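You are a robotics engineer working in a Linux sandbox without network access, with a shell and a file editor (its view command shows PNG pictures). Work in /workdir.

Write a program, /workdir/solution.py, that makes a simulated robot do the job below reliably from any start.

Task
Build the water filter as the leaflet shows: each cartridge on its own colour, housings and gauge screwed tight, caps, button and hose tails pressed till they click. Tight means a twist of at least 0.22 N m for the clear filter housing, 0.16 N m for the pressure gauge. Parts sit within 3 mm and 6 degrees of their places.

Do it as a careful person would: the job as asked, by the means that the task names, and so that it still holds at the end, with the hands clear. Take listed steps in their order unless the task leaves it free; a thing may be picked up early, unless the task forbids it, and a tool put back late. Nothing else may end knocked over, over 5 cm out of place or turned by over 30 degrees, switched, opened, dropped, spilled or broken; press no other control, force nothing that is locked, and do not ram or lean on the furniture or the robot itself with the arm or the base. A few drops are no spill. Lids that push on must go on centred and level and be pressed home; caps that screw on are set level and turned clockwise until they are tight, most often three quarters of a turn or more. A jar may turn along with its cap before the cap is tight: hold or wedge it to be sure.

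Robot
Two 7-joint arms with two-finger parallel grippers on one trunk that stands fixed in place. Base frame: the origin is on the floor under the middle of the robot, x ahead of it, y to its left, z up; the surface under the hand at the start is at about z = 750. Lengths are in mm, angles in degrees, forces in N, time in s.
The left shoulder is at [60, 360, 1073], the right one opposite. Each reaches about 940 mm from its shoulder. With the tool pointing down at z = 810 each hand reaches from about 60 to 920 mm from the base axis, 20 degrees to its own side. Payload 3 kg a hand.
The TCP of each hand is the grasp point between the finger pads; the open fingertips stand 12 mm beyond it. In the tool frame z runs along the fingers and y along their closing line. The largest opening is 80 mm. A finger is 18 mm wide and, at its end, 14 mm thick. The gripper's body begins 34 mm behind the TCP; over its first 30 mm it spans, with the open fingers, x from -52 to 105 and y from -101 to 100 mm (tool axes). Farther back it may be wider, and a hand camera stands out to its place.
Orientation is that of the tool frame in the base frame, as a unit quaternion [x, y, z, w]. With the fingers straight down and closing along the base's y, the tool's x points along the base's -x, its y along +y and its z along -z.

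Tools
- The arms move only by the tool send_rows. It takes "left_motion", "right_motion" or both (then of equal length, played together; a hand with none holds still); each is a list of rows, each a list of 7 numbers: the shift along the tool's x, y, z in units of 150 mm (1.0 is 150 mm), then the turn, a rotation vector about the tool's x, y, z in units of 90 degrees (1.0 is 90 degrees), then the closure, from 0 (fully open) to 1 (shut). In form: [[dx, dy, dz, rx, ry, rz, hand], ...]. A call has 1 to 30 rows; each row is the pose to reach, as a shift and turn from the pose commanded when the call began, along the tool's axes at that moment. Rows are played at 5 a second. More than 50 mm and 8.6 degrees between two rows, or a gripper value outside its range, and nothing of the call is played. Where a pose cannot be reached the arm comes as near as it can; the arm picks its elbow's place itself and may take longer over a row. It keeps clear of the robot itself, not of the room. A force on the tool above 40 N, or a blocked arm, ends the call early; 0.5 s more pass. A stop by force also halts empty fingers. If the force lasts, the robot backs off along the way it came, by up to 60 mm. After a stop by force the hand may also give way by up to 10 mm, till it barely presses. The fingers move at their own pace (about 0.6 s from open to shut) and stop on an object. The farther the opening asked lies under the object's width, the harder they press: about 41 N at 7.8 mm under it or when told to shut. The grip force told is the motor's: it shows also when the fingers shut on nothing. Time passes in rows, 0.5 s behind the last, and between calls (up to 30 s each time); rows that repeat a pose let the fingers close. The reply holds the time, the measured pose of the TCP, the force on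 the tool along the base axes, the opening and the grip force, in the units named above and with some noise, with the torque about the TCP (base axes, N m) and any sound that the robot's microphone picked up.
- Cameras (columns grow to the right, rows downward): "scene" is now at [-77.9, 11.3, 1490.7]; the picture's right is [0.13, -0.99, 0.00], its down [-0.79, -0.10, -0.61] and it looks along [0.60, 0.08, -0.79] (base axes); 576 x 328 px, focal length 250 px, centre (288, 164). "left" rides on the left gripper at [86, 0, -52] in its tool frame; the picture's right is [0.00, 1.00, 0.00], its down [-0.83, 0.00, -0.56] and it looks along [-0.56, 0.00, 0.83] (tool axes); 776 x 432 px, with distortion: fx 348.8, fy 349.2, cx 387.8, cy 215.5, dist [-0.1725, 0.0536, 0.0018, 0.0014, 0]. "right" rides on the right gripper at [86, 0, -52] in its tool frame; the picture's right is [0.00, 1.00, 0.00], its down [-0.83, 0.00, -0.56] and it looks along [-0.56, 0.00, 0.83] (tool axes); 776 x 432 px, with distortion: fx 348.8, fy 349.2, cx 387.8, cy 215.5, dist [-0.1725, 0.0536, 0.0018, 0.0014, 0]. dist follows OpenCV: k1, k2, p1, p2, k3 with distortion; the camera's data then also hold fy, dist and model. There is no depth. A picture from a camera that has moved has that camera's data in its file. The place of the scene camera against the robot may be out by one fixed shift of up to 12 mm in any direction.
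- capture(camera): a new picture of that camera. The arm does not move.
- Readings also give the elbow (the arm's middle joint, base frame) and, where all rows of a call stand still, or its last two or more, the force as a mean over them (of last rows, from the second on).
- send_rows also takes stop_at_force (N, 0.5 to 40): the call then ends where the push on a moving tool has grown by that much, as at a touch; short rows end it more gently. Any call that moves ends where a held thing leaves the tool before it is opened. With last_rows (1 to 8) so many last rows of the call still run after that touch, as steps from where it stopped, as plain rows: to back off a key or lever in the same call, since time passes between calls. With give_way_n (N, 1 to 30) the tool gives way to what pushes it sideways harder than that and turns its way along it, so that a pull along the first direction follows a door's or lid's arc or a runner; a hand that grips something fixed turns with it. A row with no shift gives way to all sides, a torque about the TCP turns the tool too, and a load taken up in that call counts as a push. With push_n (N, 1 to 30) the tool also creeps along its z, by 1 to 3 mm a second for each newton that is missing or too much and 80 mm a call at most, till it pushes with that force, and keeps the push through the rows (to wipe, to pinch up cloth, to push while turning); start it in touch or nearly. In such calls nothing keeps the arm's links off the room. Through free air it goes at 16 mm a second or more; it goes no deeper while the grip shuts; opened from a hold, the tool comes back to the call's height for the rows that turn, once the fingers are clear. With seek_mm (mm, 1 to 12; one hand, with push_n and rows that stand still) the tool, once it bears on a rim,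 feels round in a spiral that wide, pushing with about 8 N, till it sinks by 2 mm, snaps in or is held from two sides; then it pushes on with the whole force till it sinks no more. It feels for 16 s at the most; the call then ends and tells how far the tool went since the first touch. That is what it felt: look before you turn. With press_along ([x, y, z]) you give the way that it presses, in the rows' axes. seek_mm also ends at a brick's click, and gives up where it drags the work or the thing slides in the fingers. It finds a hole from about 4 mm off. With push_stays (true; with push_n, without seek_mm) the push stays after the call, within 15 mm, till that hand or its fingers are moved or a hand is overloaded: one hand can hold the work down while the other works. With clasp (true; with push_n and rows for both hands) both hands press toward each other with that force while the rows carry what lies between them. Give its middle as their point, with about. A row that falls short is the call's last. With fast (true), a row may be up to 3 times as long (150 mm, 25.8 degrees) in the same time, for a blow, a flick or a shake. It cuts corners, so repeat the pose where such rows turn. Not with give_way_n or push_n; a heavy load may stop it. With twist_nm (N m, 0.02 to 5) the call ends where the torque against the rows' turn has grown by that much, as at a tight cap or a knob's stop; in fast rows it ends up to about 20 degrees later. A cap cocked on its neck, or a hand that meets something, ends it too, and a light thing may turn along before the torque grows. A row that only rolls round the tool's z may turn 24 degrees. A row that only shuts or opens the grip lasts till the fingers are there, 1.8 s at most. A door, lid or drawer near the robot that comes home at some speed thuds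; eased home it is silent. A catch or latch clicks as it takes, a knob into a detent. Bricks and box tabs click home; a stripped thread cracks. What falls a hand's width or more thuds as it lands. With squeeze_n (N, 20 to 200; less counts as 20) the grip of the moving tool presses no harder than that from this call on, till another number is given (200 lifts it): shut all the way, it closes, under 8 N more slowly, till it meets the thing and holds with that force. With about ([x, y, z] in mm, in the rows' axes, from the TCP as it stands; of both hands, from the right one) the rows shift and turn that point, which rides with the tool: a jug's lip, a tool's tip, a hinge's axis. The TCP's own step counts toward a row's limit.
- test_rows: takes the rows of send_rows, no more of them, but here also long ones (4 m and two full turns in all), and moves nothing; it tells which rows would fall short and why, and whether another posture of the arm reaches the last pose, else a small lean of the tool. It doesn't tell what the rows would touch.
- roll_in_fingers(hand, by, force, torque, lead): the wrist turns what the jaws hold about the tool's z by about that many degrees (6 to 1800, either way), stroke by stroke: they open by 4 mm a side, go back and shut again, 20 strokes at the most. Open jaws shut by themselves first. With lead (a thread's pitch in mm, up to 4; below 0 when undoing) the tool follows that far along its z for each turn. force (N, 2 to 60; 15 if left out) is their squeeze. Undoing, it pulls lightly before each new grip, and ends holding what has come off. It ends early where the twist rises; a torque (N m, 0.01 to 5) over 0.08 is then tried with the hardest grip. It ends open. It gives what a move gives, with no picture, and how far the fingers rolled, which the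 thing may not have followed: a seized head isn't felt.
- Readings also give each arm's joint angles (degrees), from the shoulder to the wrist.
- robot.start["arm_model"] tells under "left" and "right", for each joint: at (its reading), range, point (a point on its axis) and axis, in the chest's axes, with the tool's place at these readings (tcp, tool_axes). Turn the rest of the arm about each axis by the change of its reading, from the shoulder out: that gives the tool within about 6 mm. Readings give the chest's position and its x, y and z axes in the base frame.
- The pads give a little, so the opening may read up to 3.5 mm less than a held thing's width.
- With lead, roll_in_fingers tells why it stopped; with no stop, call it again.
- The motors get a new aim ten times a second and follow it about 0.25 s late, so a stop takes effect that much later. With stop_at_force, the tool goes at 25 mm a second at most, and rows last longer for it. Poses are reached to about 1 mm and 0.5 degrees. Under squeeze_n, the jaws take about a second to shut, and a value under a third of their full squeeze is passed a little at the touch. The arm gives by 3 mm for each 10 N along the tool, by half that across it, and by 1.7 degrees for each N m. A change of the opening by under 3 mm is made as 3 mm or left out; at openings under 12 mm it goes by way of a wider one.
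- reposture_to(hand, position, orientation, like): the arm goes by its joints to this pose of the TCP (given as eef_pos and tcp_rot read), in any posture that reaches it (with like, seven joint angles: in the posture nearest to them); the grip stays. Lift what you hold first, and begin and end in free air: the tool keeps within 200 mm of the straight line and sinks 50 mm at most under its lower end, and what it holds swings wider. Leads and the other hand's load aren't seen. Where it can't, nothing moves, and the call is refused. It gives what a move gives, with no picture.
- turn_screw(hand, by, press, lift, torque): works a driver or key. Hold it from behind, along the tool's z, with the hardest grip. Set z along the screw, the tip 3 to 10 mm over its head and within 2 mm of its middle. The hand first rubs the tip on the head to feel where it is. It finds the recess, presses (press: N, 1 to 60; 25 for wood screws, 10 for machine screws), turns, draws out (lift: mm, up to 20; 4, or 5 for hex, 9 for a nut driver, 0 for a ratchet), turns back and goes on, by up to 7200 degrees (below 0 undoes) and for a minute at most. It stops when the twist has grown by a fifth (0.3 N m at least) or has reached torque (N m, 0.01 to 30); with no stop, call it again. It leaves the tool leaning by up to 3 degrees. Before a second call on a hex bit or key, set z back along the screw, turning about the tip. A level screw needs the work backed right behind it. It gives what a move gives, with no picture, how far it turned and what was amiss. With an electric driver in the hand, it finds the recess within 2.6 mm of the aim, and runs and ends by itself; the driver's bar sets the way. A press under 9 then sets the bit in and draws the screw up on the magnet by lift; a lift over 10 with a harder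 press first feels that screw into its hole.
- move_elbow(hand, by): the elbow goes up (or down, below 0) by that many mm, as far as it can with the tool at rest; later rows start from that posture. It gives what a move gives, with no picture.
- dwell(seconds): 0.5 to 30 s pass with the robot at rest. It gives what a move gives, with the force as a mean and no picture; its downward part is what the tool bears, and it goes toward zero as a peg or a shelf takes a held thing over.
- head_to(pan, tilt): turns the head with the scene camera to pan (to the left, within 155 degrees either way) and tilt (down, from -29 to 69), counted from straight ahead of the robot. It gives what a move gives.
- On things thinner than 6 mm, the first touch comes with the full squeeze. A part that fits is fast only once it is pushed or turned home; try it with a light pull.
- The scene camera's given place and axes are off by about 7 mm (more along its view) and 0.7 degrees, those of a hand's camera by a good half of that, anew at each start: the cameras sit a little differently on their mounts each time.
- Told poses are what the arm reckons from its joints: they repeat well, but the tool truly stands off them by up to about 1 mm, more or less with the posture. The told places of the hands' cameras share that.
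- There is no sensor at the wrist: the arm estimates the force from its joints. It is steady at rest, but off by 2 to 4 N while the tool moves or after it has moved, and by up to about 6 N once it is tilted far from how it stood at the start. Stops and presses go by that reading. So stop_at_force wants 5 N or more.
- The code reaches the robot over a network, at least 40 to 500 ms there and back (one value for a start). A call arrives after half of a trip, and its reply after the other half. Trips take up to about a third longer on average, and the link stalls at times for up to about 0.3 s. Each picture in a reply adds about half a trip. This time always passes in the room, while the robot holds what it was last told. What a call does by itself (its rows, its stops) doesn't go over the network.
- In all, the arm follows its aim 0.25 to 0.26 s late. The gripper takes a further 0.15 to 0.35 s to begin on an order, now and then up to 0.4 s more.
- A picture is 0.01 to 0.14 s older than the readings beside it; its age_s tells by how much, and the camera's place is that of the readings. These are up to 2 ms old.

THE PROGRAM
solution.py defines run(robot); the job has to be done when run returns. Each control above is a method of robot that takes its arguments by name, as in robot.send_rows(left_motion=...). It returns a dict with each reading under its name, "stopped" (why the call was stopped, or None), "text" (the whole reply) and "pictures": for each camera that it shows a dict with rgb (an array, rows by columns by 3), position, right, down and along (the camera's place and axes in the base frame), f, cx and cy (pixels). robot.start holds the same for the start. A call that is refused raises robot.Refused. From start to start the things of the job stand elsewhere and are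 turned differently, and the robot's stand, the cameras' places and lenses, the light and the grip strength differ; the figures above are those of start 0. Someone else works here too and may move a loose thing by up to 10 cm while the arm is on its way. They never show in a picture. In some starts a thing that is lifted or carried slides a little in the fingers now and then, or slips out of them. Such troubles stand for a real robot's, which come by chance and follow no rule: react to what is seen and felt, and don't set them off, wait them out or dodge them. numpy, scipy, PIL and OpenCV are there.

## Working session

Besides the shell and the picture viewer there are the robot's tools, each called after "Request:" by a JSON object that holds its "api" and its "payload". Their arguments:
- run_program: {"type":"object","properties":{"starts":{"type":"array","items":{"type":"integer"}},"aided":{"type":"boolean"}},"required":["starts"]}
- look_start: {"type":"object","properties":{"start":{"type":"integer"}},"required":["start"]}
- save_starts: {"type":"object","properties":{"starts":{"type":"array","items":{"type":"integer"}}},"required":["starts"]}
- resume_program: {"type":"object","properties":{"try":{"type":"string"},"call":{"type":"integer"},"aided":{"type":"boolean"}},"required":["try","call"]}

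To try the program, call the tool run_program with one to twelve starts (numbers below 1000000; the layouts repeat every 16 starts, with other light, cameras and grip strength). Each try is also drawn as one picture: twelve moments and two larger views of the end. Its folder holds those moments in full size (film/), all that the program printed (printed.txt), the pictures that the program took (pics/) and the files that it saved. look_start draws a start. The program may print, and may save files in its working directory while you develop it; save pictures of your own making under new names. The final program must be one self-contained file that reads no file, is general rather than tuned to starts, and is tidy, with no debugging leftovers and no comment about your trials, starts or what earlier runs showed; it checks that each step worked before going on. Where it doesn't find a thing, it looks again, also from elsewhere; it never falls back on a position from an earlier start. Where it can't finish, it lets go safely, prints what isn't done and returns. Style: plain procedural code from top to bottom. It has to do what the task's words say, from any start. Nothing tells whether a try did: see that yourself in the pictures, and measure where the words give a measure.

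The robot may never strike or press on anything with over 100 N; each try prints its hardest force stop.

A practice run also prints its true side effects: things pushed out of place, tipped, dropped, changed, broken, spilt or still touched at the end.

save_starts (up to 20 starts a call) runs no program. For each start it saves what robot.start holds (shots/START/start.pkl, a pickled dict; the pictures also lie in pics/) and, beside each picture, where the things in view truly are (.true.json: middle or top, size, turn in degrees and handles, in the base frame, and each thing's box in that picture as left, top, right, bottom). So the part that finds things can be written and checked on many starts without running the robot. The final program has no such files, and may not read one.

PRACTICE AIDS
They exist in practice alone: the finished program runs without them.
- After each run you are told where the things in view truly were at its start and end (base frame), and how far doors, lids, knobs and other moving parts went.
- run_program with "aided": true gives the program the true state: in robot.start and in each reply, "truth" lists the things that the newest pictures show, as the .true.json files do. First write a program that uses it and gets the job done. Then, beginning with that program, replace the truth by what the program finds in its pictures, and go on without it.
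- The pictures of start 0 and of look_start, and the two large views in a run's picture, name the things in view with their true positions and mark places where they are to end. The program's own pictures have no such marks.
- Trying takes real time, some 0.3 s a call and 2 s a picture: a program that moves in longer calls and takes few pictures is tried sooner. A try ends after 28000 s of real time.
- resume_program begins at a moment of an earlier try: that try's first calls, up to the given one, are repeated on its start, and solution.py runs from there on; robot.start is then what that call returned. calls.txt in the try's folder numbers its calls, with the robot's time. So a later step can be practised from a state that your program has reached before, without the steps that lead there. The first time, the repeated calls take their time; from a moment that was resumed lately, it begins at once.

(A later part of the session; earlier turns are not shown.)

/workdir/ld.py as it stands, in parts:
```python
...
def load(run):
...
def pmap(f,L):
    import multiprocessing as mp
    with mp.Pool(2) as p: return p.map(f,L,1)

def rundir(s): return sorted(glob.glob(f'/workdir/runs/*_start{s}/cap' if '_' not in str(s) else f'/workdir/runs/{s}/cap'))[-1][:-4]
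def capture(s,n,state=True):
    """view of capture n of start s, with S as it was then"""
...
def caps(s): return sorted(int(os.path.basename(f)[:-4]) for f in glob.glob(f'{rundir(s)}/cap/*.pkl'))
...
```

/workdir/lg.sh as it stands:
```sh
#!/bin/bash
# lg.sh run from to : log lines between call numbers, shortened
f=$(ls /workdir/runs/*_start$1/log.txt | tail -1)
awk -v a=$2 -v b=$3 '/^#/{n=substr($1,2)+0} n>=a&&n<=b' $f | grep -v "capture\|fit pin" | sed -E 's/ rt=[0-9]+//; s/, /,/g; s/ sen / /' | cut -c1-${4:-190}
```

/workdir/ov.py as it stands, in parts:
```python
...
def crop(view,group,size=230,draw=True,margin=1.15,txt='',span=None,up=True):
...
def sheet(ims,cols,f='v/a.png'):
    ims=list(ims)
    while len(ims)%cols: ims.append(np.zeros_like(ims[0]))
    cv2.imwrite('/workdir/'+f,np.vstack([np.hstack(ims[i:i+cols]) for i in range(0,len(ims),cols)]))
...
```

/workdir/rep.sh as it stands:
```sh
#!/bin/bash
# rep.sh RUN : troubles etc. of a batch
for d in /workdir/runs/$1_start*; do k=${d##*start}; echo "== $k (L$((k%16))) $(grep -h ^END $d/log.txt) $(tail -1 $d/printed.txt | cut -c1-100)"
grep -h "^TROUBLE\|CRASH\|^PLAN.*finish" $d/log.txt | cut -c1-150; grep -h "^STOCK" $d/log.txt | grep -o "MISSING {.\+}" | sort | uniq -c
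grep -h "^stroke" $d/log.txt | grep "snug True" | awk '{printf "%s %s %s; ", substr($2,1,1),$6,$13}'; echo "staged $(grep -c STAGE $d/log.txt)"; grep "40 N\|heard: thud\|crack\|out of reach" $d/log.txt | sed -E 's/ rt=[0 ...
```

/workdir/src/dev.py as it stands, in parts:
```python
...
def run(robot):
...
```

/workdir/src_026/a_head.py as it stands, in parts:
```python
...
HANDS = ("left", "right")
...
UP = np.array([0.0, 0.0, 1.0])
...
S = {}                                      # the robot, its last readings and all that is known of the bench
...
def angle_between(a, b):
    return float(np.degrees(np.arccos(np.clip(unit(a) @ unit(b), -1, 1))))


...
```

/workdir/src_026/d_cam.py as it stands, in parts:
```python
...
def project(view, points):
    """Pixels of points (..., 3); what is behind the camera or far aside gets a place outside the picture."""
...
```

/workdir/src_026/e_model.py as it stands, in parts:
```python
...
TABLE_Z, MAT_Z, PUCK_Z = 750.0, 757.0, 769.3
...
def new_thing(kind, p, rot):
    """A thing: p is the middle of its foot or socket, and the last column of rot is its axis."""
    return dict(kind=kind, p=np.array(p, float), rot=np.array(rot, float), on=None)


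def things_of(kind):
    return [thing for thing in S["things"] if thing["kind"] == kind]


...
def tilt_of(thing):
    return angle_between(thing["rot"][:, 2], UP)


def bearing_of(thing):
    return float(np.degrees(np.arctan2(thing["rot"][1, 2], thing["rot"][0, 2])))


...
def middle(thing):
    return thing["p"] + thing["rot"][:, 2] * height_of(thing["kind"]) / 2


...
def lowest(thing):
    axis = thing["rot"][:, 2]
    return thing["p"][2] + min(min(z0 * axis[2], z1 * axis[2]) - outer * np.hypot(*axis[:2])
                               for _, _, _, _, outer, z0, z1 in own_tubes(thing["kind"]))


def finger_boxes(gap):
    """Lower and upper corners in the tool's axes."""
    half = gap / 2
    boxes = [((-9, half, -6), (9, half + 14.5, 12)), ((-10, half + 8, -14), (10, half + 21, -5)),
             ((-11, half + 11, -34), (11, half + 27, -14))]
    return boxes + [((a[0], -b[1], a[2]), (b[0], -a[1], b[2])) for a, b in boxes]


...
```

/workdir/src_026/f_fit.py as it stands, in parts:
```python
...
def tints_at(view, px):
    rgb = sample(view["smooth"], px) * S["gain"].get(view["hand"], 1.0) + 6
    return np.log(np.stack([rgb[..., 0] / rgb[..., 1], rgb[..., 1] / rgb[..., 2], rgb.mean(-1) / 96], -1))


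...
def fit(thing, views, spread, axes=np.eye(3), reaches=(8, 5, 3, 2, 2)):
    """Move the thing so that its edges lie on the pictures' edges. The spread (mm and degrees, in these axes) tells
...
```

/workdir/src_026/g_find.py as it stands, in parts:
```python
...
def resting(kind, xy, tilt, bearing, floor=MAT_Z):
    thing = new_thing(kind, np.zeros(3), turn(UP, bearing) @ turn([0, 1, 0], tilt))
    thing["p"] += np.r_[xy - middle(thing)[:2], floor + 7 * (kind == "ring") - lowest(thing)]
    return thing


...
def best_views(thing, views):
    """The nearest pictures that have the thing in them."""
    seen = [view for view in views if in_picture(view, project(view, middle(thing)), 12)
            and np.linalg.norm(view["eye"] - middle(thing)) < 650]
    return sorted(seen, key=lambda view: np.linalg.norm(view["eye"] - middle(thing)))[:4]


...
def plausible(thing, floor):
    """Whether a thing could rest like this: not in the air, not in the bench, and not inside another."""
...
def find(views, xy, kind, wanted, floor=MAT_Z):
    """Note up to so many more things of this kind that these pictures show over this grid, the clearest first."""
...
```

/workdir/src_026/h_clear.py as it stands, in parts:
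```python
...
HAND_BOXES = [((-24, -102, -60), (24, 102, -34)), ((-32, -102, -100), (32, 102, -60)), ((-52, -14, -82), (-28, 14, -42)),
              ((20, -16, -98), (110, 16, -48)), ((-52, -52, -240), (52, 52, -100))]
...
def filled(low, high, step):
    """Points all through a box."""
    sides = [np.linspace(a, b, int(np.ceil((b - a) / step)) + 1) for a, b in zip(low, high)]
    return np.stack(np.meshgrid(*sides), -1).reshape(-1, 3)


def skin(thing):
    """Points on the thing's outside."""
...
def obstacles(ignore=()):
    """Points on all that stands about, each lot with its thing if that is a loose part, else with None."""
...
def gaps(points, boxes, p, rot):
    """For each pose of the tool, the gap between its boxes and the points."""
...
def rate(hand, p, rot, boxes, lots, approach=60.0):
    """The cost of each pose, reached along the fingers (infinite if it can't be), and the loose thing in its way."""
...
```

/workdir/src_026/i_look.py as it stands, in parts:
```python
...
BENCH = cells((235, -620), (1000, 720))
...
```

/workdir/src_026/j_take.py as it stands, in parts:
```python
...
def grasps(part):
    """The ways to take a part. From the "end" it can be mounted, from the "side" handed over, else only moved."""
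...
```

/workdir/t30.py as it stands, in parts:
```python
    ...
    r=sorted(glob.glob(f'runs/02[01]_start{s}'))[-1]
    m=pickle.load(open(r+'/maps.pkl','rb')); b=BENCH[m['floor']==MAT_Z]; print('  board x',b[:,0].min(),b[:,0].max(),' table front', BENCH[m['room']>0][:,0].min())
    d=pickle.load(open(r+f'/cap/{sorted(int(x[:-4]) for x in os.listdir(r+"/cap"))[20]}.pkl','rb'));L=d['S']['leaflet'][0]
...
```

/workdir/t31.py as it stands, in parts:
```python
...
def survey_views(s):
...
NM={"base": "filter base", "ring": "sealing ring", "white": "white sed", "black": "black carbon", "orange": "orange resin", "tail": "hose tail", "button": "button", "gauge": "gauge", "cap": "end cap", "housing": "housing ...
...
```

```bash
cd /workdir; cat > t50.py <<'E'
from t31 import *
s='220'
ims=[]
V,T=survey_views(s)
b=[t for t in T if 'button' in t['name']][0];print(b)
th=resting('button',np.array(b['centre'][:2],float),90,b['yaw'],TABLE_Z);th['p'][2]+=b['centre'][2]-middle(th)[2]
for v in best_views(th,V): ims.append(crop(v,[th],draw=False,margin=2.5,txt=f"{v['n']}"))
for n in (44,46,48,52):
    try:
        v=capture(s,n);ims.append(crop(v,[th],draw=False,margin=2.5,txt=f"{v['n']}"))
    except Exception as e: print(e)
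tl=resting('button',np.array([409,155.]),0,0)
for v in best_views(tl,V): ims.append(crop(v,[tl],draw=False,margin=2.5,txt=f"{v['n']}"))
sheet(ims,4)
print([(t['name'],t['centre'],t['yaw'],t.get('tilt')) for t in T if 'tail' in t['name']])
E
python3 t50.py; grep -h ^STOCK runs/026_start220/log.txt | head -3
```

```text
{'name': 'yellow air vent button', 'centre': [325.0, 321.0, 760.0], 'size': [20.0, 20.0, 17.0], 'yaw': -83.0, 'tilt': 90, 'foot_top_z': [748.0, 772.0]}
[('brass hose tail', [457.0, 205.0, 766.0], -68.0, 100), ('brass hose tail', [417.0, 154.0, 766.0], -47.0, 100)]
STOCK base[537 19 790]t0s0.77; ring[502 -292 772]t0s0.84; ring[410 -293 772]t0s0.78; ring[594 -290 772]t0s0.83; cap[605 -178 764]t0s0.73; cap[404 -192 764]t0s0.72; cap[366 -145 764]t0s0.68; orange[500 206 810]t0s0.82; black[632 189 810]t0s0.74; housing[618 277 785]t89s0.52; housing[367 40 784]t91s0.45; housing[413 357 785]t90s0.46; white[512 257 810]t0s0.63; button[409 155 763]t10s0.49; tail[459 204 767]t100s0.55; tail[463 212 781]t0s0.34; gauge[332 -220 765]t0s0.45 MISSING {}
STOCK base[537 19 790]t0s0.61; ring[502 -292 772]t0s0.84; ring[410 -293 772]t0s0.78; ring[594 -290 772]t0s0.83; cap[605 -178 764]t0s0.73; cap[404 -192 764]t0s0.72; cap[366 -145 764]t0s0.68; orange[500 206 810]t0s0.82; black[632 189 810]t0s0.74; housing[618 277 785]t89s0.52; housing[413 356 787]t91s0.70; white[512 257 810]t0s0.68; gauge[332 -220 765]t0s0.45; housing[367 41 785]t90s0.29; button[326 322 758]t14s0.56; tail[417 154 766]t101s0.56; tail[459 205 766]t104s0.51 MISSING {}
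STOCK base[537 19 790]t0s0.75; ring[502 -292 772]t0s0.84; ring[410 -293 772]t0s0.78; ring[594 -290 772]t0s0.83; cap[605 -177 764]t0s0.64; cap[404 -192 764]t0s0.69; cap[367 -144 764]t0s0.76; orange[500 206 810]t0s0.82; black[632 189 810]t0s0.74; housing[618 277 785]t89s0.52; housing[413 356 787]t91s0.70; white[512 257 810]t0s0.68; tail[417 155 766]t100s0.60; tail[459 205 766]t104s0.51; housing[367 41 785]t90s0.38; button[480 -26 798]t89s0.61 MISSING {'gauge': 1}
```

View /workdir/v/a.png

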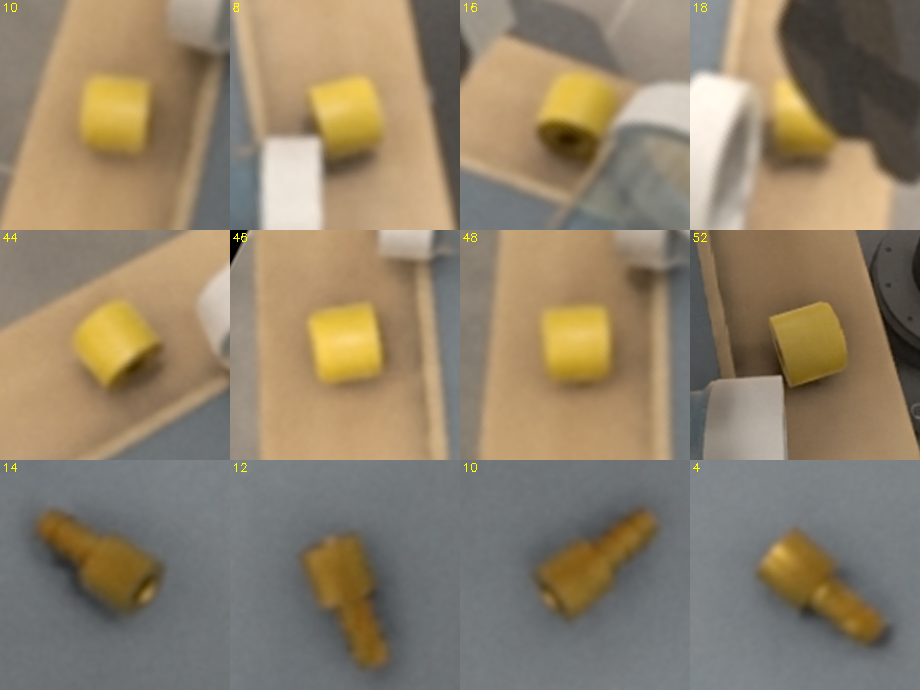

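```bash
cd /workdir; cat > t51.py <<'E'
from t31 import *
s='220'
V,T=survey_views(s)
b=[t for t in T if 'button' in t['name']][0]
S['things']=[t for t in S['things'] if t['kind'] not in('button','tail','gauge')]
keep=list(S['things'])
find(V,BENCH,'button',1)
for t in S['tried']: print(middle(t).round(),round(tilt_of(t)),round(bearing_of(t)),round(t['score'],2),round(t['evidence']),[v['n'] for v in best_views(t,V)],plausible(t,MAT_Z))
S['things']=keep
ims=[]
for br in range(0,180,30):
    th=resting('button',np.array(b['centre'][:2],float),90,br,MAT_Z)
    fit(th,best_views(th,V),(8,8,5,15,15,15),reaches=(9,7,5,3,2));print(br,middle(th).round(1),round(tilt_of(th)),round(bearing_of(th)),th['score'],th['evidence'])
v=V[4]
for v in best_views(th,V)[:3]:
  print(v['n'],tints_at(v,project(v,np.array([[325,321,768.],[305,321,750],[305,300,750],[409,155,772],[417,154,770]]))))
print(S['gain'])
E
python3 t51.py
```

```text
[324. 321. 757.] 5 100 0.46 22 [10, 8, 16, 18] True
[325. 322. 760.] 90 4 0.48 21 [10, 8, 16, 18] True
[324. 322. 760.] 96 10 0.5 26 [10, 8, 16, 18] True
[324. 321. 759.] 103 101 0.39 12 [10, 8, 16, 18] True
[325. 322. 760.] 91 -176 0.49 24 [10, 8, 16, 18] True
[325. 322. 761.] 85 -169 0.48 24 [10, 8, 16, 18] True
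[324. 321. 759.] 77 -80 0.42 16 [10, 8, 16, 18] True
[464. 212. 764.] 5 80 0.36 15 [14, 12, 10, 4] True
[459. 213. 767.] 83 12 0.33 7 [14, 12, 10, 4] True
[465. 212. 768.] 80 64 0.24 -6 [14, 12, 10, 4] True
[461. 211. 768.] 84 118 0.28 2 [14, 12, 10, 4] True
[459. 213. 768.] 106 -167 0.31 3 [14, 12, 10, 4] True
[466. 212. 770.] 105 -115 0.28 -2 [14, 12, 10, 4] True
[460. 212. 766.] 99 -66 0.29 2 [14, 12, 10, 4] True
[409. 155. 763.] 10 -136 0.49 28 [14, 12, 10, 4] False
[407. 153. 767.] 92 1 0.3 2 [14, 12, 10, 4] False
[408. 153. 769.] 85 83 0.34 6 [14, 12, 10, 4] False
[408. 154. 765.] 86 92 0.36 9 [14, 12, 10, 4] False
[408. 155. 765.] 90 -178 0.31 4 [14, 12, 10, 4] False
[408. 154. 764.] 95 -93 0.37 11 [14, 12, 10, 4] False
[408. 154. 764.] 94 -88 0.36 9 [14, 12, 10, 4] False
[460. 195. 767.] 46 66 0.23 -10 [14, 12, 10, 4] True
[459. 194. 769.] 103 -22 0.23 -5 [14, 12, 10, 4] True
[459. 194. 766.] 95 64 0.26 -5 [14, 12, 10, 4] True
[461. 200. 763.] 113 74 0.24 -7 [14, 12, 10, 4] True
[459. 193. 770.] 77 157 0.23 -2 [14, 12, 10, 4] True
[461. 198. 765.] 76 -118 0.22 -10 [14, 12, 10, 4] True
[451. 202. 767.] 95 -54 0.21 -9 [14, 12, 10, 4] True
[324. 321. 758.] 11 99 0.45 21 [10, 8, 16, 18] True
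[325. 322. 760.] 90 4 0.49 22 [10, 8, 16, 18] True
[324. 321. 758.] 97 88 0.34 8 [10, 8, 16, 18] True
[324. 321. 759.] 103 100 0.38 12 [10, 8, 16, 18] True
[325. 322. 760.] 91 -176 0.47 22 [10, 8, 16, 18] True
[325. 322. 761.] 86 -166 0.44 18 [10, 8, 16, 18] True
[324. 321. 758.] 77 -80 0.43 17 [10, 8, 16, 18] True
[409. 154. 763.] 6 -122 0.48 27 [14, 12, 10, 4] False
[409. 153. 765.] 83 -19 0.32 4 [14, 12, 10, 4] False
[408. 154. 765.] 85 87 0.35 7 [14, 12, 10, 4] False
[408. 154. 764.] 86 92 0.36 9 [14, 12, 10, 4] False
[408. 155. 765.] 91 -177 0.31 2 [14, 12, 10, 4] False
[408. 155. 763.] 101 -92 0.35 7 [14, 12, 10, 4] False
[408. 155. 763.] 99 -89 0.35 8 [14, 12, 10, 4] False
[766. 640. 766.] 1 -131 0.2 -3 [6, 18] True
[766. 640. 765.] 88 1 0.17 -6 [6, 18] True
[768. 640. 768.] 96 65 0.11 -6 [6, 18] True
[766. 641. 767.] 89 116 0.14 -5 [6, 18] True
[767. 640. 766.] 89 -179 0.21 -3 [6, 18] True
[768. 641. 768.] 81 -112 0.17 -5 [6, 18] True
[766. 641. 767.] 92 -66 0.15 -5 [6, 18] True
[752. 639. 764.] 1 -152 0.16 -7 [6, 18] True
[744. 628. 765.] 87 2 0.06 -19 [6, 18] True
[754. 638. 766.] 89 90 0.23 -3 [6, 18] True
[758. 640. 769.] 89 115 0.12 -6 [6, 18] True
[747. 628. 766.] 91 -178 0.06 -14 [6, 18] True
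[752. 641. 765.] 88 -120 0.1 -10 [6, 18] True
[756. 641. 768.] 92 -65 0.12 -7 [6, 18] True
[324. 320. 758.] 104 99 0.39 13 [10, 8, 16, 18] True
[324. 322. 762.] 107 97 0.37 10 [10, 8, 16, 18] True
[324. 320. 758.] 104 100 0.38 12 [10, 8, 16, 18] True
[325. 320. 758.] 104 100 0.38 12 [10, 8, 16, 18] True
[324. 321. 759.] 105 99 0.4 14 [10, 8, 16, 18] True
[324. 320. 758.] 104 99 0.4 14 [10, 8, 16, 18] True
[324. 320. 758.] 104 99 0.39 13 [10, 8, 16, 18] True
[325. 320. 758.] 104 100 0.38 11 [10, 8, 16, 18] True
0 [324.8 321.6 760.4] 90 4 0.4883257899392765 21.67448441470932
30 [325.2 321.8 760.4] 91 8 0.5220016029727048 28.37518277376341
60 [324.2 321.  757.4] 96 88 0.34542043371618764 9.23802351242348
90 [324.  321.  757.8] 96 93 0.36477629779247406 11.735614656138141
120 [324.4 320.7 758.7] 103 101 0.40092923401344327 13.764436781491636
150 [325.2 321.8 760.7] 91 -179 0.4626082458135635 20.270878656655288
10 [[ 0.18  0.95  0.39]
 [ 0.2   0.34  0.27]
 [ 0.19  0.34  0.33]
 [ 0.38  1.33 -0.47]
 [ 0.35  1.15 -0.4 ]]
8 [[ 0.16  0.84  0.48]
 [ 0.18  0.31  0.35]
 [ 0.18  0.3   0.4 ]
 [ 0.37  1.25 -0.43]
 [ 0.32  0.76 -0.4 ]]
16 [[ 0.18  1.04  0.39]
 [ 0.17  0.63  0.28]
 [ 0.18  0.28  0.37]
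 [ 0.28  1.05 -0.03]
 [ 0.17  0.6  -0.04]]
{'left': array([0.87, 0.92, 0.98]), 'right': array([0.9 , 0.95, 1.02])}
```

```bash
cd /workdir; cat > t52.py <<'E'
import glob,re,collections,numpy as np
D=collections.defaultdict(list)
for f in sorted(glob.glob('runs/02[0146]_start*/log.txt')):
    L=open(f).read().split('\n');k=f.split('start')[1][:3]
    for i,l in enumerate(L):
        m=re.match(r'PLAN #\d+ t=\S+ \S+ (\w+) (\w+) (\w+) .* tilt (\d+)',l)
        if not m: continue
        hand,use,kind,tilt=m.groups();conf=hold=op=None
        for x in L[i+1:i+25]:
            if x.startswith(('PLAN','TROUBLE')): break
            a=re.match(rf'  fit {kind}  (\S+)/',x)
            if a and conf is None: conf=float(a[1])
            a=re.search(r'squee=.* o(\S+) ',x)
            if a and op is None: op=float(a[1])
            a=re.match(rf'  fit {kind} (left|right) (\S+)/',x)
            if a: hold=float(a[2]);break
        if hold is not None: D[kind,use].append((conf,op,hold,int(k)))
for key,v in sorted(D.items()):
    v=np.array(v,float);print(key,len(v))
    for j,n in enumerate(('confirm','open','hold')):
        o=np.argsort(v[:,j]);print('   ',n,'low',[f'{v[a,j]}({v[a,3]:.0f})' for a in o[:5]],'med',np.median(v[:,j]),'max',v[:,j].max())
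E
python3 t52.py | tr -d "'"
```

```text
(black, end) 36
    confirm low [0.74(203), 0.74(219), 0.77(198), 0.77(176), 0.78(209)] med 0.84 max 0.93
    open low [31.5(199), 31.5(198), 31.5(199), 31.6(215), 31.7(202)] med 32.0 max 32.5
    hold low [0.67(198), 0.69(209), 0.69(213), 0.69(207), 0.7(166)] med 0.77 max 0.87
(black, other) 2
    confirm low [0.64(196), 0.7(212)] med 0.6699999999999999 max 0.7
    open low [31.2(196), 31.3(212)] med 31.25 max 31.3
    hold low [0.0(212), 0.06(196)] med 0.03 max 0.06
(black, side) 4
    confirm low [0.58(196), 0.63(205), 0.67(212), 0.76(189)] med 0.65 max 0.76
    open low [31.2(196), 31.6(205), 31.6(212), 32.0(189)] med 31.6 max 32.0
    hold low [0.01(189), 0.04(212), 0.17(205), 0.2(196)] med 0.10500000000000001 max 0.2
(button, end) 42
    confirm low [0.42(220), 0.49(212), 0.51(180), 0.56(196), 0.59(188)] med 0.77 max 0.84
    open low [16.4(220), 18.5(197), 18.6(192), 18.6(176), 18.6(207)] med 18.9 max 19.2
    hold low [0.02(212), 0.04(196), 0.14(220), 0.18(180), 0.24(203)] med 0.43 max 0.68
(button, other) 10
    confirm low [0.2(215), 0.4(220), 0.48(188), 0.5(167), 0.51(215)] med 0.535 max 0.62
    open low [16.4(220), 18.7(167), 18.8(198), 18.9(215), 18.9(215)] med 18.95 max 19.2
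    hold low [0.06(220), 0.1(167), 0.22(199), 0.24(215), 0.31(166)] med 0.32 max 0.53
(cap, end) 111
    confirm low [0.52(222), 0.53(190), 0.54(215), 0.54(177), 0.55(219)] med 0.63 max 0.74
    open low [24.3(190), 24.4(160), 24.4(176), 24.4(203), 24.4(212)] med 24.8 max 25.2
    hold low [0.2(189), 0.23(206), 0.26(167), 0.26(166), 0.3(192)] med 0.44 max 0.72
(cap, other) 17
    confirm low [0.56(181), 0.56(222), 0.57(194), 0.57(169), 0.6(213)] med 0.63 max 0.81
    open low [24.3(190), 24.4(181), 24.4(193), 24.4(201), 24.5(200)] med 24.6 max 25.6
    hold low [0.3(206), 0.31(197), 0.31(213), 0.32(178), 0.32(217)] med 0.36 max 0.56
(gauge, end) 42
    confirm low [0.18(190), 0.51(176), 0.55(189), 0.55(185), 0.55(217)] med 0.71 max 0.86
    open low [36.5(201), 36.5(202), 36.6(186), 36.7(167), 36.7(168)] med 36.95 max 39.4
    hold low [0.0(167), 0.04(190), 0.07(212), 0.09(207), 0.16(193)] med 0.33 max 0.66
(gauge, other) 15
    confirm low [0.19(190), 0.31(190), 0.37(190), 0.38(190), 0.39(203)] med 0.46 max 0.64
    open low [36.3(201), 36.5(201), 36.7(190), 36.7(190), 36.7(190)] med 36.9 max 39.2
    hold low [0.01(190), 0.02(190), 0.09(176), 0.09(192), 0.12(190)] med 0.27 max 0.65
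(housing, end) 21
    confirm low [0.56(185), 0.56(217), 0.57(201), 0.57(193), 0.58(207)] med 0.6 max 0.69
    open low [36.7(199), 36.8(160), 36.8(176), 36.8(169), 36.8(169)] med 37.0 max 37.2
    hold low [0.42(169), 0.42(217), 0.43(201), 0.45(217), 0.46(207)] med 0.48 max 0.58
(housing, side) 107
    confirm low [0.16(198), 0.17(219), 0.19(209), 0.2(177), 0.21(168)] med 0.38 max 0.67
    open low [52.8(188), 52.8(176), 52.8(202), 52.8(201), 52.8(197)] med 53.0 max 53.6
    hold low [0.01(166), 0.02(177), 0.02(181), 0.03(197), 0.03(205)] med 0.38 max 0.7
(orange, end) 47
    confirm low [0.54(196), 0.58(169), 0.62(188), 0.67(204), 0.7(163)] med 0.86 max 0.91
    open low [31.5(169), 31.5(181), 31.5(213), 31.5(207), 31.5(217)] med 32.0 max 32.7
    hold low [0.57(169), 0.58(196), 0.6(188), 0.61(204), 0.64(202)] med 0.78 max 0.84
(orange, other) 1
    confirm low [0.78(201)] med 0.78 max 0.78
    open low [33.7(201)] med 33.7 max 33.7
    hold low [0.14(201)] med 0.14 max 0.14
(orange, side) 1
    confirm low [0.77(201)] med 0.77 max 0.77
    open low [31.2(201)] med 31.2 max 31.2
    hold low [0.41(201)] med 0.41 max 0.41
(ring, end) 122
    confirm low [0.6(189), 0.6(201), 0.61(205), 0.62(205), 0.64(200)] med 0.7 max 0.83
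    open low [4.6(192), 4.8(176), 5.0(196), 5.0(168), 5.1(202)] med 5.5 max 10.5
    hold low [0.03(196), 0.06(222), 0.08(219), 0.19(195), 0.22(217)] med 0.67 max 0.77
(tail, other) 37
    confirm low [0.25(222), 0.29(190), 0.32(206), 0.33(199), 0.35(196)] med 0.49 max 0.76
    open low [9.0(180), 9.1(196), 9.1(196), 9.2(187), 9.2(213)] med 9.4 max 21.3
    hold low [0.02(212), 0.03(215), 0.05(195), 0.09(222), 0.11(212)] med 0.24 max 0.43
(tail, side) 84
    confirm low [0.25(185), 0.28(169), 0.28(204), 0.28(209), 0.28(217)] med 0.355 max 0.52
    open low [16.4(200), 16.5(212), 16.6(168), 16.6(202), 16.6(202)] med 16.9 max 17.2
    hold low [0.12(196), 0.13(217), 0.14(166), 0.15(185), 0.15(176)] med 0.265 max 0.42
(white, end) 44
    confirm low [0.64(178), 0.65(168), 0.65(198), 0.66(198), 0.67(160)] med 0.78 max 0.89
    open low [31.2(181), 31.2(207), 31.2(198), 31.2(198), 31.2(198)] med 31.8 max 32.3
    hold low [0.16(190), 0.3(206), 0.4(222), 0.48(163), 0.48(169)] med 0.58 max 0.8
(white, side) 3
    confirm low [0.45(212), 0.46(196), 0.47(202)] med 0.46 max 0.47
    open low [31.0(196), 31.0(202), 31.0(212)] med 31.0 max 31.0
    hold low [0.2(202), 0.22(196), 0.23(212)] med 0.22 max 0.23
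```

```bash
cd /workdir; cat > t53.py <<'E'
from t31 import *
def one(run):
    V,T=survey_views(run);out={}
    for kind in('button','tail'):
        R=[]
        for u in T:
            if NM[kind] in u['name']:
                th=new_thing('button',np.array(u['centre'],float)-[0,0,8],np.eye(3))
                for v in best_views(th,V):
                    P=np.array(u['centre'],float)+filled((-3,-3,0),(3,3,0),2)
                    R.append(np.median(tints_at(v,project(v,P)),0))
        out[kind]=np.median(R,0)
    return run[-3:],out
if __name__=='__main__':
    R=pmap(one,[os.path.basename(d) for d in sorted(glob.glob('runs/02[0146]_start*'))])
    for kind in('button','tail'):
        a=np.array([r[1][kind] for r in R]);print(kind,np.percentile(a,[0,5,50,95,100],axis=0).T)
E
python3 t53.py
```

```text
button [[0.15 0.15 0.17 0.18 0.19]
 [0.82 0.84 0.99 1.21 1.29]
 [0.3  0.32 0.42 0.56 0.58]]
tail [[ 0.2   0.21  0.26  0.29  0.32]
 [ 0.85  0.88  1.    1.18  1.36]
 [-0.55 -0.43 -0.1   0.2   0.26]]
```

```bash
cd /workdir; grep -h -A1 "seek_=4" runs/02[0146]_start*/log.txt | grep height | awk '{print $2,$3,$5,$6,$7,$9}' | sort | tr '\n' ';'; echo; cat > t54.py <<'E'
from ld import *
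s='220';n=[c for c in caps(s) if c>96][0];v=capture(s,n)
S.update(pickle.load(open(rundir(s)+'/maps.pkl','rb')));S['shelf']=800
part=things_of('button')[0];print(n,middle(part),tilt_of(part),bearing_of(part),lowest(part),S['base']['p'],(middle(part)-S['base']['p'])@S['base']['rot'],part['rot'][:,2]@S['base']['rot'])
lots=obstacles([part]);base=skin(S['base'])
for w in grasps(part):
    p,rot=w['p'][None],w['rot'][None];bx=finger_boxes(w['gap'])+finger_boxes(w['width'])
    sw=[(np.subtract(low,(0,0,60)),high) for low,high in bx+HAND_BOXES]
    print(w['use'],round(w['cost'],1),w['p'].round(),round(angle_between(w['rot'][:,2],-UP)),[rate(h,p,rot,bx,lots)[0].round() for h in HANDS],[round(float(gaps(base,[b],p,rot)[0]),1) for b in sw])
E
python3 t54.py
```

```text
button 29.07 [-9.9, -3.6, -0.0] False;gauge 35.1 [-1.7, -3.2, 0.0] False;gauge 36.01 [-2.6, 0.4, 0.0] False;tail 30.52 [-0.4, 2.1, 0.0] False;tail 30.97 [0.7, 0.3, -0.0] False;tail 31.02 [0.8, 0.1, -0.0] False;tail 31.06 [-0.9, 0.0, 0.0] False;tail 31.11 [-1.1, 0.3, 0.0] False;tail 31.26 [0.6, 1.1, -0.0] False;tail 31.31 [0.4, -2.0, 0.0] False;tail 31.35 [-0.1, -2.5, -0.0] False;tail 31.38 [-0.0, 0.1, -0.0] False;tail 31.42 [-0.8, -1.5, 0.0] False;tail 31.58 [-0.3, 0.4, -0.0] False;tail 31.69 [-0.9, -1.2, 0.0] False;tail 31.81 [-0.0, 0.1, 0.0] False;tail 31.83 [1.4, 2.1, 0.0] False;tail 31.84 [-0.3, 0.9, -0.0] False;tail 31.96 [-0.0, -1.1, 0.0] False;tail 32.03 [1.1, 2.0, 0.0] False;tail 32.08 [0.3, 0.4, -0.0] False;tail 32.15 [0.7, -1.9, -0.0] False;tail 32.19 [-0.1, -0.2, 0.0] False;tail 32.21 [0.4, -0.4, -0.0] False;tail 32.26 [-0.2, -0.3, 0.0] False;tail 32.31 [0.1, -1.6, -0.0] False;tail 32.35 [-0.0, 0.0, 0.0] False;tail 32.47 [0.0, 1.3, -0.0] False;tail 32.78 [0.1, 0.6, -0.0] False;tail 33.16 [-0.4, 0.5, 0.0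] False;tail 33.19 [0.5, 1.3, -0.0] False;tail 34.24 [-0.1, -0.8, 0.0] False;
98 [479.93 -26.42 797.99] 89.36583389373716 -74.76897035183978 788.2572255699985 [536.8  19.3 757.2] [ 44.75 -57.71  40.7 ] [0.97 0.25 0.01]
other 10.2 [481. -32. 806.] 28 [array([inf]), array([inf])] [8.1, 22.7, 30.0, 0.0, 15.8, 23.8, 4.9, 19.9, 27.4, 0.0, 13.5, 23.0, 9.7, 20.9, 30.0, 22.7, 30.0]
other 12.1 [481. -30. 806.] 17 [array([inf]), array([inf])] [8.7, 25.4, 30.0, 0.0, 16.2, 25.6, 5.8, 22.9, 30.0, 0.0, 14.1, 23.4, 18.4, 30.0, 30.0, 30.0, 30.0]
other 14.0 [481. -29. 806.] 6 [array([inf]), array([inf])] [9.7, 28.0, 30.0, 0.0, 16.3, 25.8, 7.3, 25.3, 30.0, 0.0, 14.6, 23.9, 20.0, 30.0, 30.0, 30.0, 30.0]
other 15.3 [480. -32. 806.] 28 [array([inf]), array([inf])] [11.2, 26.1, 30.0, 0.0, 18.1, 20.5, 7.0, 21.8, 29.9, 0.0, 15.7, 25.1, 2.5, 28.5, 30.0, 26.1, 30.0]
other 17.2 [480. -31. 806.] 17 [array([inf]), array([inf])] [11.7, 28.0, 30.0, 0.0, 17.6, 23.2, 7.1, 24.0, 30.0, 0.0, 15.5, 24.8, 9.2, 30.0, 30.0, 30.0, 30.0]
other 19.0 [480. -29. 806.] 6 [array([inf]), array([inf])] [12.0, 29.9, 30.0, 0.0, 17.1, 26.3, 8.1, 26.2, 30.0, 0.0, 15.2, 24.4, 15.4, 30.0, 30.0, 30.0, 30.0]
other 15.3 [483. -31. 806.] 28 [array([inf]), array([inf])] [6.4, 20.0, 26.9, 0.0, 14.3, 23.6, 4.7, 19.0, 26.7, 0.0, 11.5, 20.9, 17.0, 22.5, 30.0, 12.9, 30.0]
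other 17.2 [482. -30. 806.] 17 [array([inf]), array([inf])] [7.6, 22.6, 30.0, 0.0, 15.2, 24.6, 6.3, 21.8, 30.0, 0.0, 12.8, 22.2, 16.6, 30.0, 30.0, 26.6, 30.0]
other 19.0 [481. -29. 806.] 6 [array([inf]), array([inf])] [8.8, 25.1, 30.0, 0.0, 16.2, 25.6, 7.7, 24.4, 30.0, 0.0, 14.2, 23.5, 17.3, 30.0, 30.0, 30.0, 30.0]
other 7.4 [482. -34. 806.] 45 [array([inf]), array([inf])] [0.0, 15.8, 17.6, 9.0, 19.8, 25.4, 0.0, 13.7, 21.6, 6.4, 16.5, 22.9, 0.0, 8.3, 6.2, 30.0, 30.0]
other 10.4 [481. -32. 806.] 27 [array([inf]), array([inf])] [0.0, 15.8, 24.1, 8.1, 22.9, 30.0, 0.0, 13.5, 23.0, 4.9, 20.1, 27.7, 10.4, 21.9, 23.0, 30.0, 30.0]
other 13.4 [481. -29. 806.] 9 [array([inf]), array([inf])] [0.0, 16.3, 25.7, 9.4, 27.2, 30.0, 0.0, 14.5, 23.7, 6.8, 24.7, 30.0, 21.4, 30.0, 30.0, 30.0, 30.0]
other 12.5 [480. -34. 806.] 45 [array([inf]), array([inf])] [0.9, 15.8, 17.4, 10.6, 24.2, 30.0, 0.0, 15.8, 21.7, 6.1, 19.4, 25.5, 0.0, 24.6, 8.9, 30.0, 30.0]
other 15.5 [480. -32. 806.] 27 [array([inf]), array([inf])] [0.0, 18.0, 20.7, 11.2, 26.3, 30.0, 0.0, 15.7, 25.0, 6.9, 22.0, 30.0, 2.9, 28.9, 23.9, 30.0, 30.0]
other 18.5 [480. -29. 806.] 9 [array([inf]), array([inf])] [0.0, 17.3, 25.3, 11.9, 29.3, 30.0, 0.0, 15.3, 24.6, 7.7, 25.5, 30.0, 13.6, 30.0, 30.0, 30.0, 30.0]
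other 12.5 [484. -33. 806.] 45 [array([inf]), array([inf])] [0.0, 13.9, 21.4, 6.3, 17.1, 21.6, 0.0, 10.6, 20.0, 4.5, 15.9, 21.4, 8.3, 2.9, 10.0, 30.0, 30.0]
other 15.5 [483. -31. 806.] 27 [array([inf]), array([inf])] [0.0, 14.4, 23.7, 6.4, 20.2, 27.2, 0.0, 11.5, 20.9, 4.8, 19.2, 27.1, 16.9, 23.7, 19.9, 30.0, 30.0]
other 18.5 [481. -29. 806.] 9 [array([inf]), array([inf])] [0.0, 15.9, 25.3, 8.5, 24.4, 30.0, 0.0, 13.8, 23.2, 7.3, 23.6, 30.0, 17.0, 30.0, 30.0, 30.0, 30.0]
```

```bash
cd /workdir; ./rep.sh 026 | grep -v "^g \|^h " | cut -c1-170 | awk '!s[$0]++' | head -70
```

```text
== 195 (L3) END 1381.1 cpu 171.44 The water filter is built.
#286 sen t=650.9 squee=20 R1 [426.8 -285.4 784.9]  STOP row 1 (right hand): F passed its limit at 40 N; cp is now the measured one
== 198 (L6) END 1359.8 cpu 166.59 The water filter is built.
TROUBLE #292 the white has slipped
== 200 (L8) END 1563.7 cpu 161.01 The water filter is built.
== 205 (L13) END 1461.5 cpu 166.62 The water filter is built.
TROUBLE #647 the right hand was stopped on its way
PLAN #654 finish ('housing', 'orange')
#241 sen t=560.4 squee=20 R1 [532.7 -324.4 785.6]  STOP row 1 (right hand): F passed its limit at 40 N; cp is now the measured one
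#259 sen t=593.0 squee=20 R1 [462.0 -338.2 785.4]  STOP row 1 (right hand): F passed its limit at 40 N; cp is now the measured one
#498 sen t=1114.8  R30 [410.0 -290.7 986.9]   right hand out of reach,approached as far as the arm can: row 14 (row 14: joint 5,6 
#499 sen t=1115.6  R3 [410.1 -290.0 988.7]   right hand out of reach,approached as far as the arm can: row 1 (row 1: joint 5,6 at 
#500 sen t=1116.5  R3 [409.9 -289.3 991.8]   right hand out of reach,approached as far as the arm can: row 1 (row 1: joint 5,6 at 
#501 sen t=1117.2  R2 [410.0 -288.9 993.9]   right hand out of reach,approached as far as the arm can: row 1 (row 1: joint 5,6 at 
== 209 (L1) END 1539.9 cpu 156.92 The water filter is built.
== 212 (L4) END 1816.8 cpu 234.3 The water filter is built.
TROUBLE #310 the gauge is not seen on its seat
PLAN #317 finish ('gauge', 'gauge')
TROUBLE #525 the housing is not where it was
      2 MISSING {'gauge': 1}
#372 sen t=933.2 squee=20 R1 [415.0 -182.8 785.0]  STOP row 1 (right hand): F passed its limit at 40 N; cp is now the measured one
== 213 (L5) END 1419.0 cpu 168.13 The water filter is built.
TROUBLE #564 the right hand does not get to [320. 344. 844.]
== 215 (L7) END 1783.5 cpu 177.31 The water filter is built.
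TROUBLE #81 the left hand does not get to [ 344. -228.  817.]
TROUBLE #116 the button has slipped
TROUBLE #241 the gauge has slipped
#76 sen t=237.3  L9 [347.8 -222.2 948.2]   left hand out of reach,approached as far as the arm can: row 2 (row 2: the arm would me
#81 sen t=250.9  L28 [350.0 -192.3 947.9]   left hand out of reach,approached as far as the arm can: row 21 (row 21: the arm would
== 217 (L9) END 1343.9 cpu 172.41 The water filter is built.
TROUBLE #42 the white has slipped
#277 sen t=617.1 squee=20 R1 [417.3 -182.2 784.5]  STOP row 1 (right hand): F passed its limit at 40 N; cp is now the measured one
== 219 (L11) END 1385.9 cpu 177.91 The water filter is built.
TROUBLE #340 the cap is not where it was
#273 sen t=603.2 squee=20 R1 [427.5 -424.0 784.9]  STOP row 1 (right hand): F passed its limit at 40 N; cp is now the measured one
== 220 (L12) END 552.0 cpu 222.54 Stopped because no hand can get at the button. Not done: button (button), tail (in), tail (out), gau
TROUBLE #41 the button is not where it was
TROUBLE #83 the fingers did not get the button
TROUBLE #91 no hand can get at the button
TROUBLE #98 no hand can get at the button
TROUBLE #105 no hand can get at the button
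TROUBLE #113 no hand can get at the button
TROUBLE #120 no hand can get at the button
TROUBLE #127 no hand can get at the button
TROUBLE #135 no hand can get at the button
TROUBLE #142 no hand can get at the button
TROUBLE #149 no hand can get at the button
TROUBLE #157 no hand can get at the button
TROUBLE #164 no hand can get at the button
TROUBLE #172 no hand can get at the button
     12 MISSING {'gauge': 1}
staged 2
== 222 (L14) END 1480.9 cpu 198.86 The water filter is built.
TROUBLE #294 the ring has slipped
PLAN #302 finish ('ring', 'orange')
TROUBLE #432 the housing is not where it was
      1 MISSING {'housing': 1}
```

```bash
cd /workdir; ./lg.sh 205 492 503 210; echo; ./lg.sh 205 641 660 210 | cut -c1-230; echo; ./lg.sh 212 303 322 170
```

```text
  fit housing right 0.52/57 moved [-1.3,1.6,-2.3] 0.3d 57 58 58 57 26 ERR[-1.1 0.3 -1.4] tilt 1/1
#493 t=1106.2 stop_=7 L16 [421.5 -88.7 989.6] F[0.4 -0.2 -0.3] T-0.14 o52.9 q3=44 q7=-47 
#494 t=1107.8 squee=200 L1 [421.8 -88.8 989.8] F[0.2 -1.0 -0.1] T-0.58 o36.7 q3=44 q7=-47 
#495 t=1109.0 squee=200 R1 [421.5 -89.4 919.8] F[-2.6 -3.1 -3.1] T-0.38 o68.9 q3=51 q7=-60 
#496 t=1111.0  R7 [390.1 -194.9 919.6] F[-2.0 -1.3 -3.4] T-0.08 o68.9 q3=45 q7=-1 
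  fit housing left 0.45/21 moved [-0.1,-0.4,0.1] 0.1d ERR[-0.5 0.1 -0.8] tilt 1/1
#498 t=1114.8  R30 [410.0 -290.7 986.9] F[-3.5 -0.4 -1.0] T-0.14 o68.9 q3=97 q7=99  right hand out of reach,approached as far as the arm can: row 14 (row 14: joint 5,6 at its end (1 is at the shoulder); short b
#499 t=1115.6  R3 [410.1 -290.0 988.7] F[-3.4 -1.3 -1.6] T-0.25 o68.9 q3=98 q7=99  right hand out of reach,approached as far as the arm can: row 1 (row 1: joint 5,6 at its end (1 is at the shoulder); short by 1
#500 t=1116.5  R3 [409.9 -289.3 991.8] F[-2.9 -0.8 -1.8] T-0.08 o68.9 q3=99 q7=100  right hand out of reach,approached as far as the arm can: row 1 (row 1: joint 5,6 at its end (1 is at the shoulder); short by 
#501 t=1117.2  R2 [410.0 -288.9 993.9] F[-2.4 -1.0 -1.5] T-0.24 o68.9 q3=100 q7=100  right hand out of reach,approached as far as the arm can: row 1 (row 1: joint 5,6 at its end (1 is at the shoulder); short by
#502 rep t=1121.9  R0 [479.9 -300.3 1034.7] F[-0.6 -0.5 -0.8] T-0.26 o68.9 q3=1 q7=8 
#503 t=1125.3  R14 [300.1 -579.6 1119.1] F[-2.4 0.6 -0.5] T-0.08 o68.9 q3=-24 q7=-25 

#641 t=1400.7  R1 [544.1 -126.9 947.0] F[-8.9 -7.1 26.8] T0.15 o36.7 q3=16 q7=-43 
#642 t=1401.5  R1 [544.0 -126.9 947.0] F[-8.9 -4.2 28.8] T0.11 o36.7 q3=15 q7=-41 
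#643 t=1402.2  R1 [544.0 -126.9 946.9] F[-9.6 -4.8 29.2] T0.17 o36.7 q3=15 q7=-39 
#644 t=1403.0  R1 [544.0 -126.9 946.9] F[-10.3 -4.5 31.8] T0.03 o36.7 q3=15 q7=-38 
#645 t=1404.8 squee=200 R1 [544.0 -126.9 946.9] F[-1.6 0.0 0.6] T0.08 o48.7 q3=15 q7=-37 
stroke housing went 39.81 total 1076.87 level 37.93 37.87 snug True twist -0.05 -0.1
#646 t=1406.0  R3 [544.3 -126.3 938.5] F[0.9 0.2 5.1] T-0.11 o49.6 q3=18 q7=-76 
#647 t=1406.8  R2 [543.1 -127.4 945.1] F[-0.4 -0.6 -1.3] T0.08 o48.7 q3=19 q7=-77 STOP row 2 (right hand): the held thing left the tool; cp is now the measured one
TROUBLE #647 the right hand was stopped on its way
#648 t=1409.6 stop_=7 R11 [543.5 -127.8 994.9] F[-0.8 -0.1 -0.3] T-0.1 o48.7 q3=19 q7=-78 
#649 t=1414.3  R19 [506.4 -138.2 1009.6] F[-0.5 -0.5 0.5] T0.15 o79.8 q3=16 q7=10 
#651 t=1418.3  R16 [544.1 -165.6 1010.2] F[-2.3 0.1 0.0] T0.24 o79.8 q3=18 q7=-54 
#653 t=1422.3  R16 [580.0 -136.0 1010.1] F[-4.0 2.4 -1.5] T-0.1 o79.8 q3=18 q7=-126 
  fit base  0.39/40 moved [1.2,0.3,-0.0] 0.6d ERR[-0.1 -0.5 0.7] tilt 0/0
  fit housing  0.54/76 moved [0.0,-0.1,-3.2] 0.3d ERR[23.7 -81.9 -0.1] tilt 0/0
STOCK base[500 -51 790]t0s0.39; housing[545 -126 868]t0s0.54 MISSING {}
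PLAN #654 finish ('housing','orange')
#655 t=1430.1  R30 [300.5 -580.5 1119.9] F[-0.4 1.2 -1.2] T0.02 o79.8 q3=-5 q7=-39 
#656 t=1436.4  L26 [543.6 -125.3 1004.9] F[2.1 -0.8 0.4] T-0.08 o52.4 q3=48 q7=62 
  fit base  0.26/-4 moved [-0.3,0.3,-0.0] 0.0d ERR[-0.3 -0.2 0.7] tilt 0/0
  fit housing  0.49/24 moved [0.2,-0.0,-1.2] 0.4d 24 20 13 ERR[23.4 -81.7 -0.3] tilt 0/0
#658 t=1440.6 stop_=7 L16 [543.7 -126.1 945.2] F[1.5 -1.9 0.5] T-0.17 o52.4 q3=45 q7=63 
#659 t=1442.3 squee=200 L1 [543.5 -125.9 945.1] F[2.0 -2.3 0.0] T-0.09 o37.0 q3=45 q7=63 
#660 t=1444.3 push_=6 twist=0.45 L18 [544.3 -125.6 944.6] F[1.1 -1.2 -0.6] T-0.36 o36.7 q3=50 q7=21 STOP row 8 (left hand): the torque grew by the amount asked; cp is now the measured one

#303 t=787.5 squee=200 R1 [486.5 152.4 813.3] F[1.1 3.8 0.6] T0.0 o48.7 q3=6 q7=50 
stroke gauge went 101.04 total 1451.01 level 30.5 29.5 snug False twist 0.01 -0.03
#304 t=789.3  R6 [486.9 152.8 817.1] F[1.0 1.4 0.1] T0.0 o48.7 q3=24 q7=-40 
#305 t=790.4  R2 [485.9 152.0 814.5] F[2.3 4.0 0.7] T0.18 o48.7 q3=24 q7=-40 
#306 t=792.2 squee=200 R1 [486.0 152.0 814.5] F[2.4 4.1 0.8] T0.18 o37.1 q3=24 q7=-40 
#307 t=793.0  R1 [486.0 152.2 814.5] F[1.0 2.4 5.7] T0.58 o37.1 q3=24 q7=-39 
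#308 t=794.7 squee=200 R1 [485.9 152.1 814.4] F[1.3 3.7 1.8] T0.16 o49.0 q3=24 q7=-39 
stroke gauge went 1.38 total 1471.01 level 30.5 30.5 snug True twist 0.42 0.4
#309 t=796.2  R4 [485.9 151.7 872.4] F[-0.3 1.3 -0.8] T-0.2 o49.0 q3=26 q7=-40 
  fit base  0.70/69 moved [-0.3,-0.1,0.0] 0.1d ERR[-1.4 -0.3 0.4] tilt 0/0
  fit gauge  0.26/5 moved [0.2,0.3,1.3] 1.7d 5 5 ERR[-1.4 -1.2 1.7] tilt 2/0
TROUBLE #310 the gauge is not seen on its seat
#311 t=799.6 stop_=7 R10 [486.0 151.9 922.5] F[1.0 2.2 1.2] T-0.22 o49.0 q3=28 q7=-41 
#312 t=804.4  R19 [450.2 141.6 1005.7] F[0.5 0.5 0.5] T0.05 o80.0 q3=19 q7=36 
#314 t=808.7  R16 [485.2 113.6 1006.2] F[-1.8 0.7 0.7] T-0.06 o80.0 q3=24 q7=-29 
#316 t=813.0  R16 [523.0 141.6 1005.7] F[1.8 2.1 -0.4] T-0.05 o80.0 q3=33 q7=-95 
  fit base  0.69/367 moved [0.3,-0.7,0.1] 0.2d ERR[-1.2 -0.9 0.5] tilt 0/0
  fit cap  0.57/29 moved [0.8,1.1,0.6] 2.2d ERR[-0.7 -0.7 0.6] tilt 2/0
  fit cap  0.69/37 moved [0.9,1.4,1.4] 2.1d ERR[-1.5 -0.3 1.4] tilt 2/0
  fit housing  0.38/19 moved [0.2,-0.3,-0.7] 0.4d ERR[-0.5 -0.9 0.8] tilt 99/99
  fit gauge  0.63/28 moved [0.0,0.3,-0.1] 2.1d 28 28 ERR[-1.7 -1.7 0.2] tilt 2/0
STOCK base[529 109 790]t0s0.69; ring[396 -201 772]t0s0.87; ring[488 -201 772]t0s0.87; ring[581 -201 772]t0s0.85; cap[666 -182 757]t0s0.83; cap[331 -17 757]t0s0.56; cap[41
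PLAN #317 finish ('gauge','gauge')
#318 t=826.5  R30 [299.1 -580.0 1120.0] F[1.0 2.9 1.7] T0.05 o80.0 q3=-11 q7=-35 
#319 t=831.9  L20 [486.0 151.4 874.1] F[-0.4 0.7 1.0] T-0.1 o51.6 q3=45 q7=38 
  fit base  0.62/82 moved [0.3,1.4,-0.4] 0.2d ERR[-0.8 0.5 0.0] tilt 0/0
  fit gauge  0.62/14 moved [-0.1,0.1,0.5] 0.4d 14 7 ERR[-1.2 -0.3 0.7] tilt 0/0
#321 t=836.6 stop_=7 L16 [485.9 152.3 813.8] F[-0.1 0.6 0.9] T0.03 o51.6 q3=34 q7=48 
#322 t=837.8 squee=200 L1 [486.1 152.4 814.0] F[-0.2 0.6 1.2] T0.0 o36.8 q3=34 q7=48 
```

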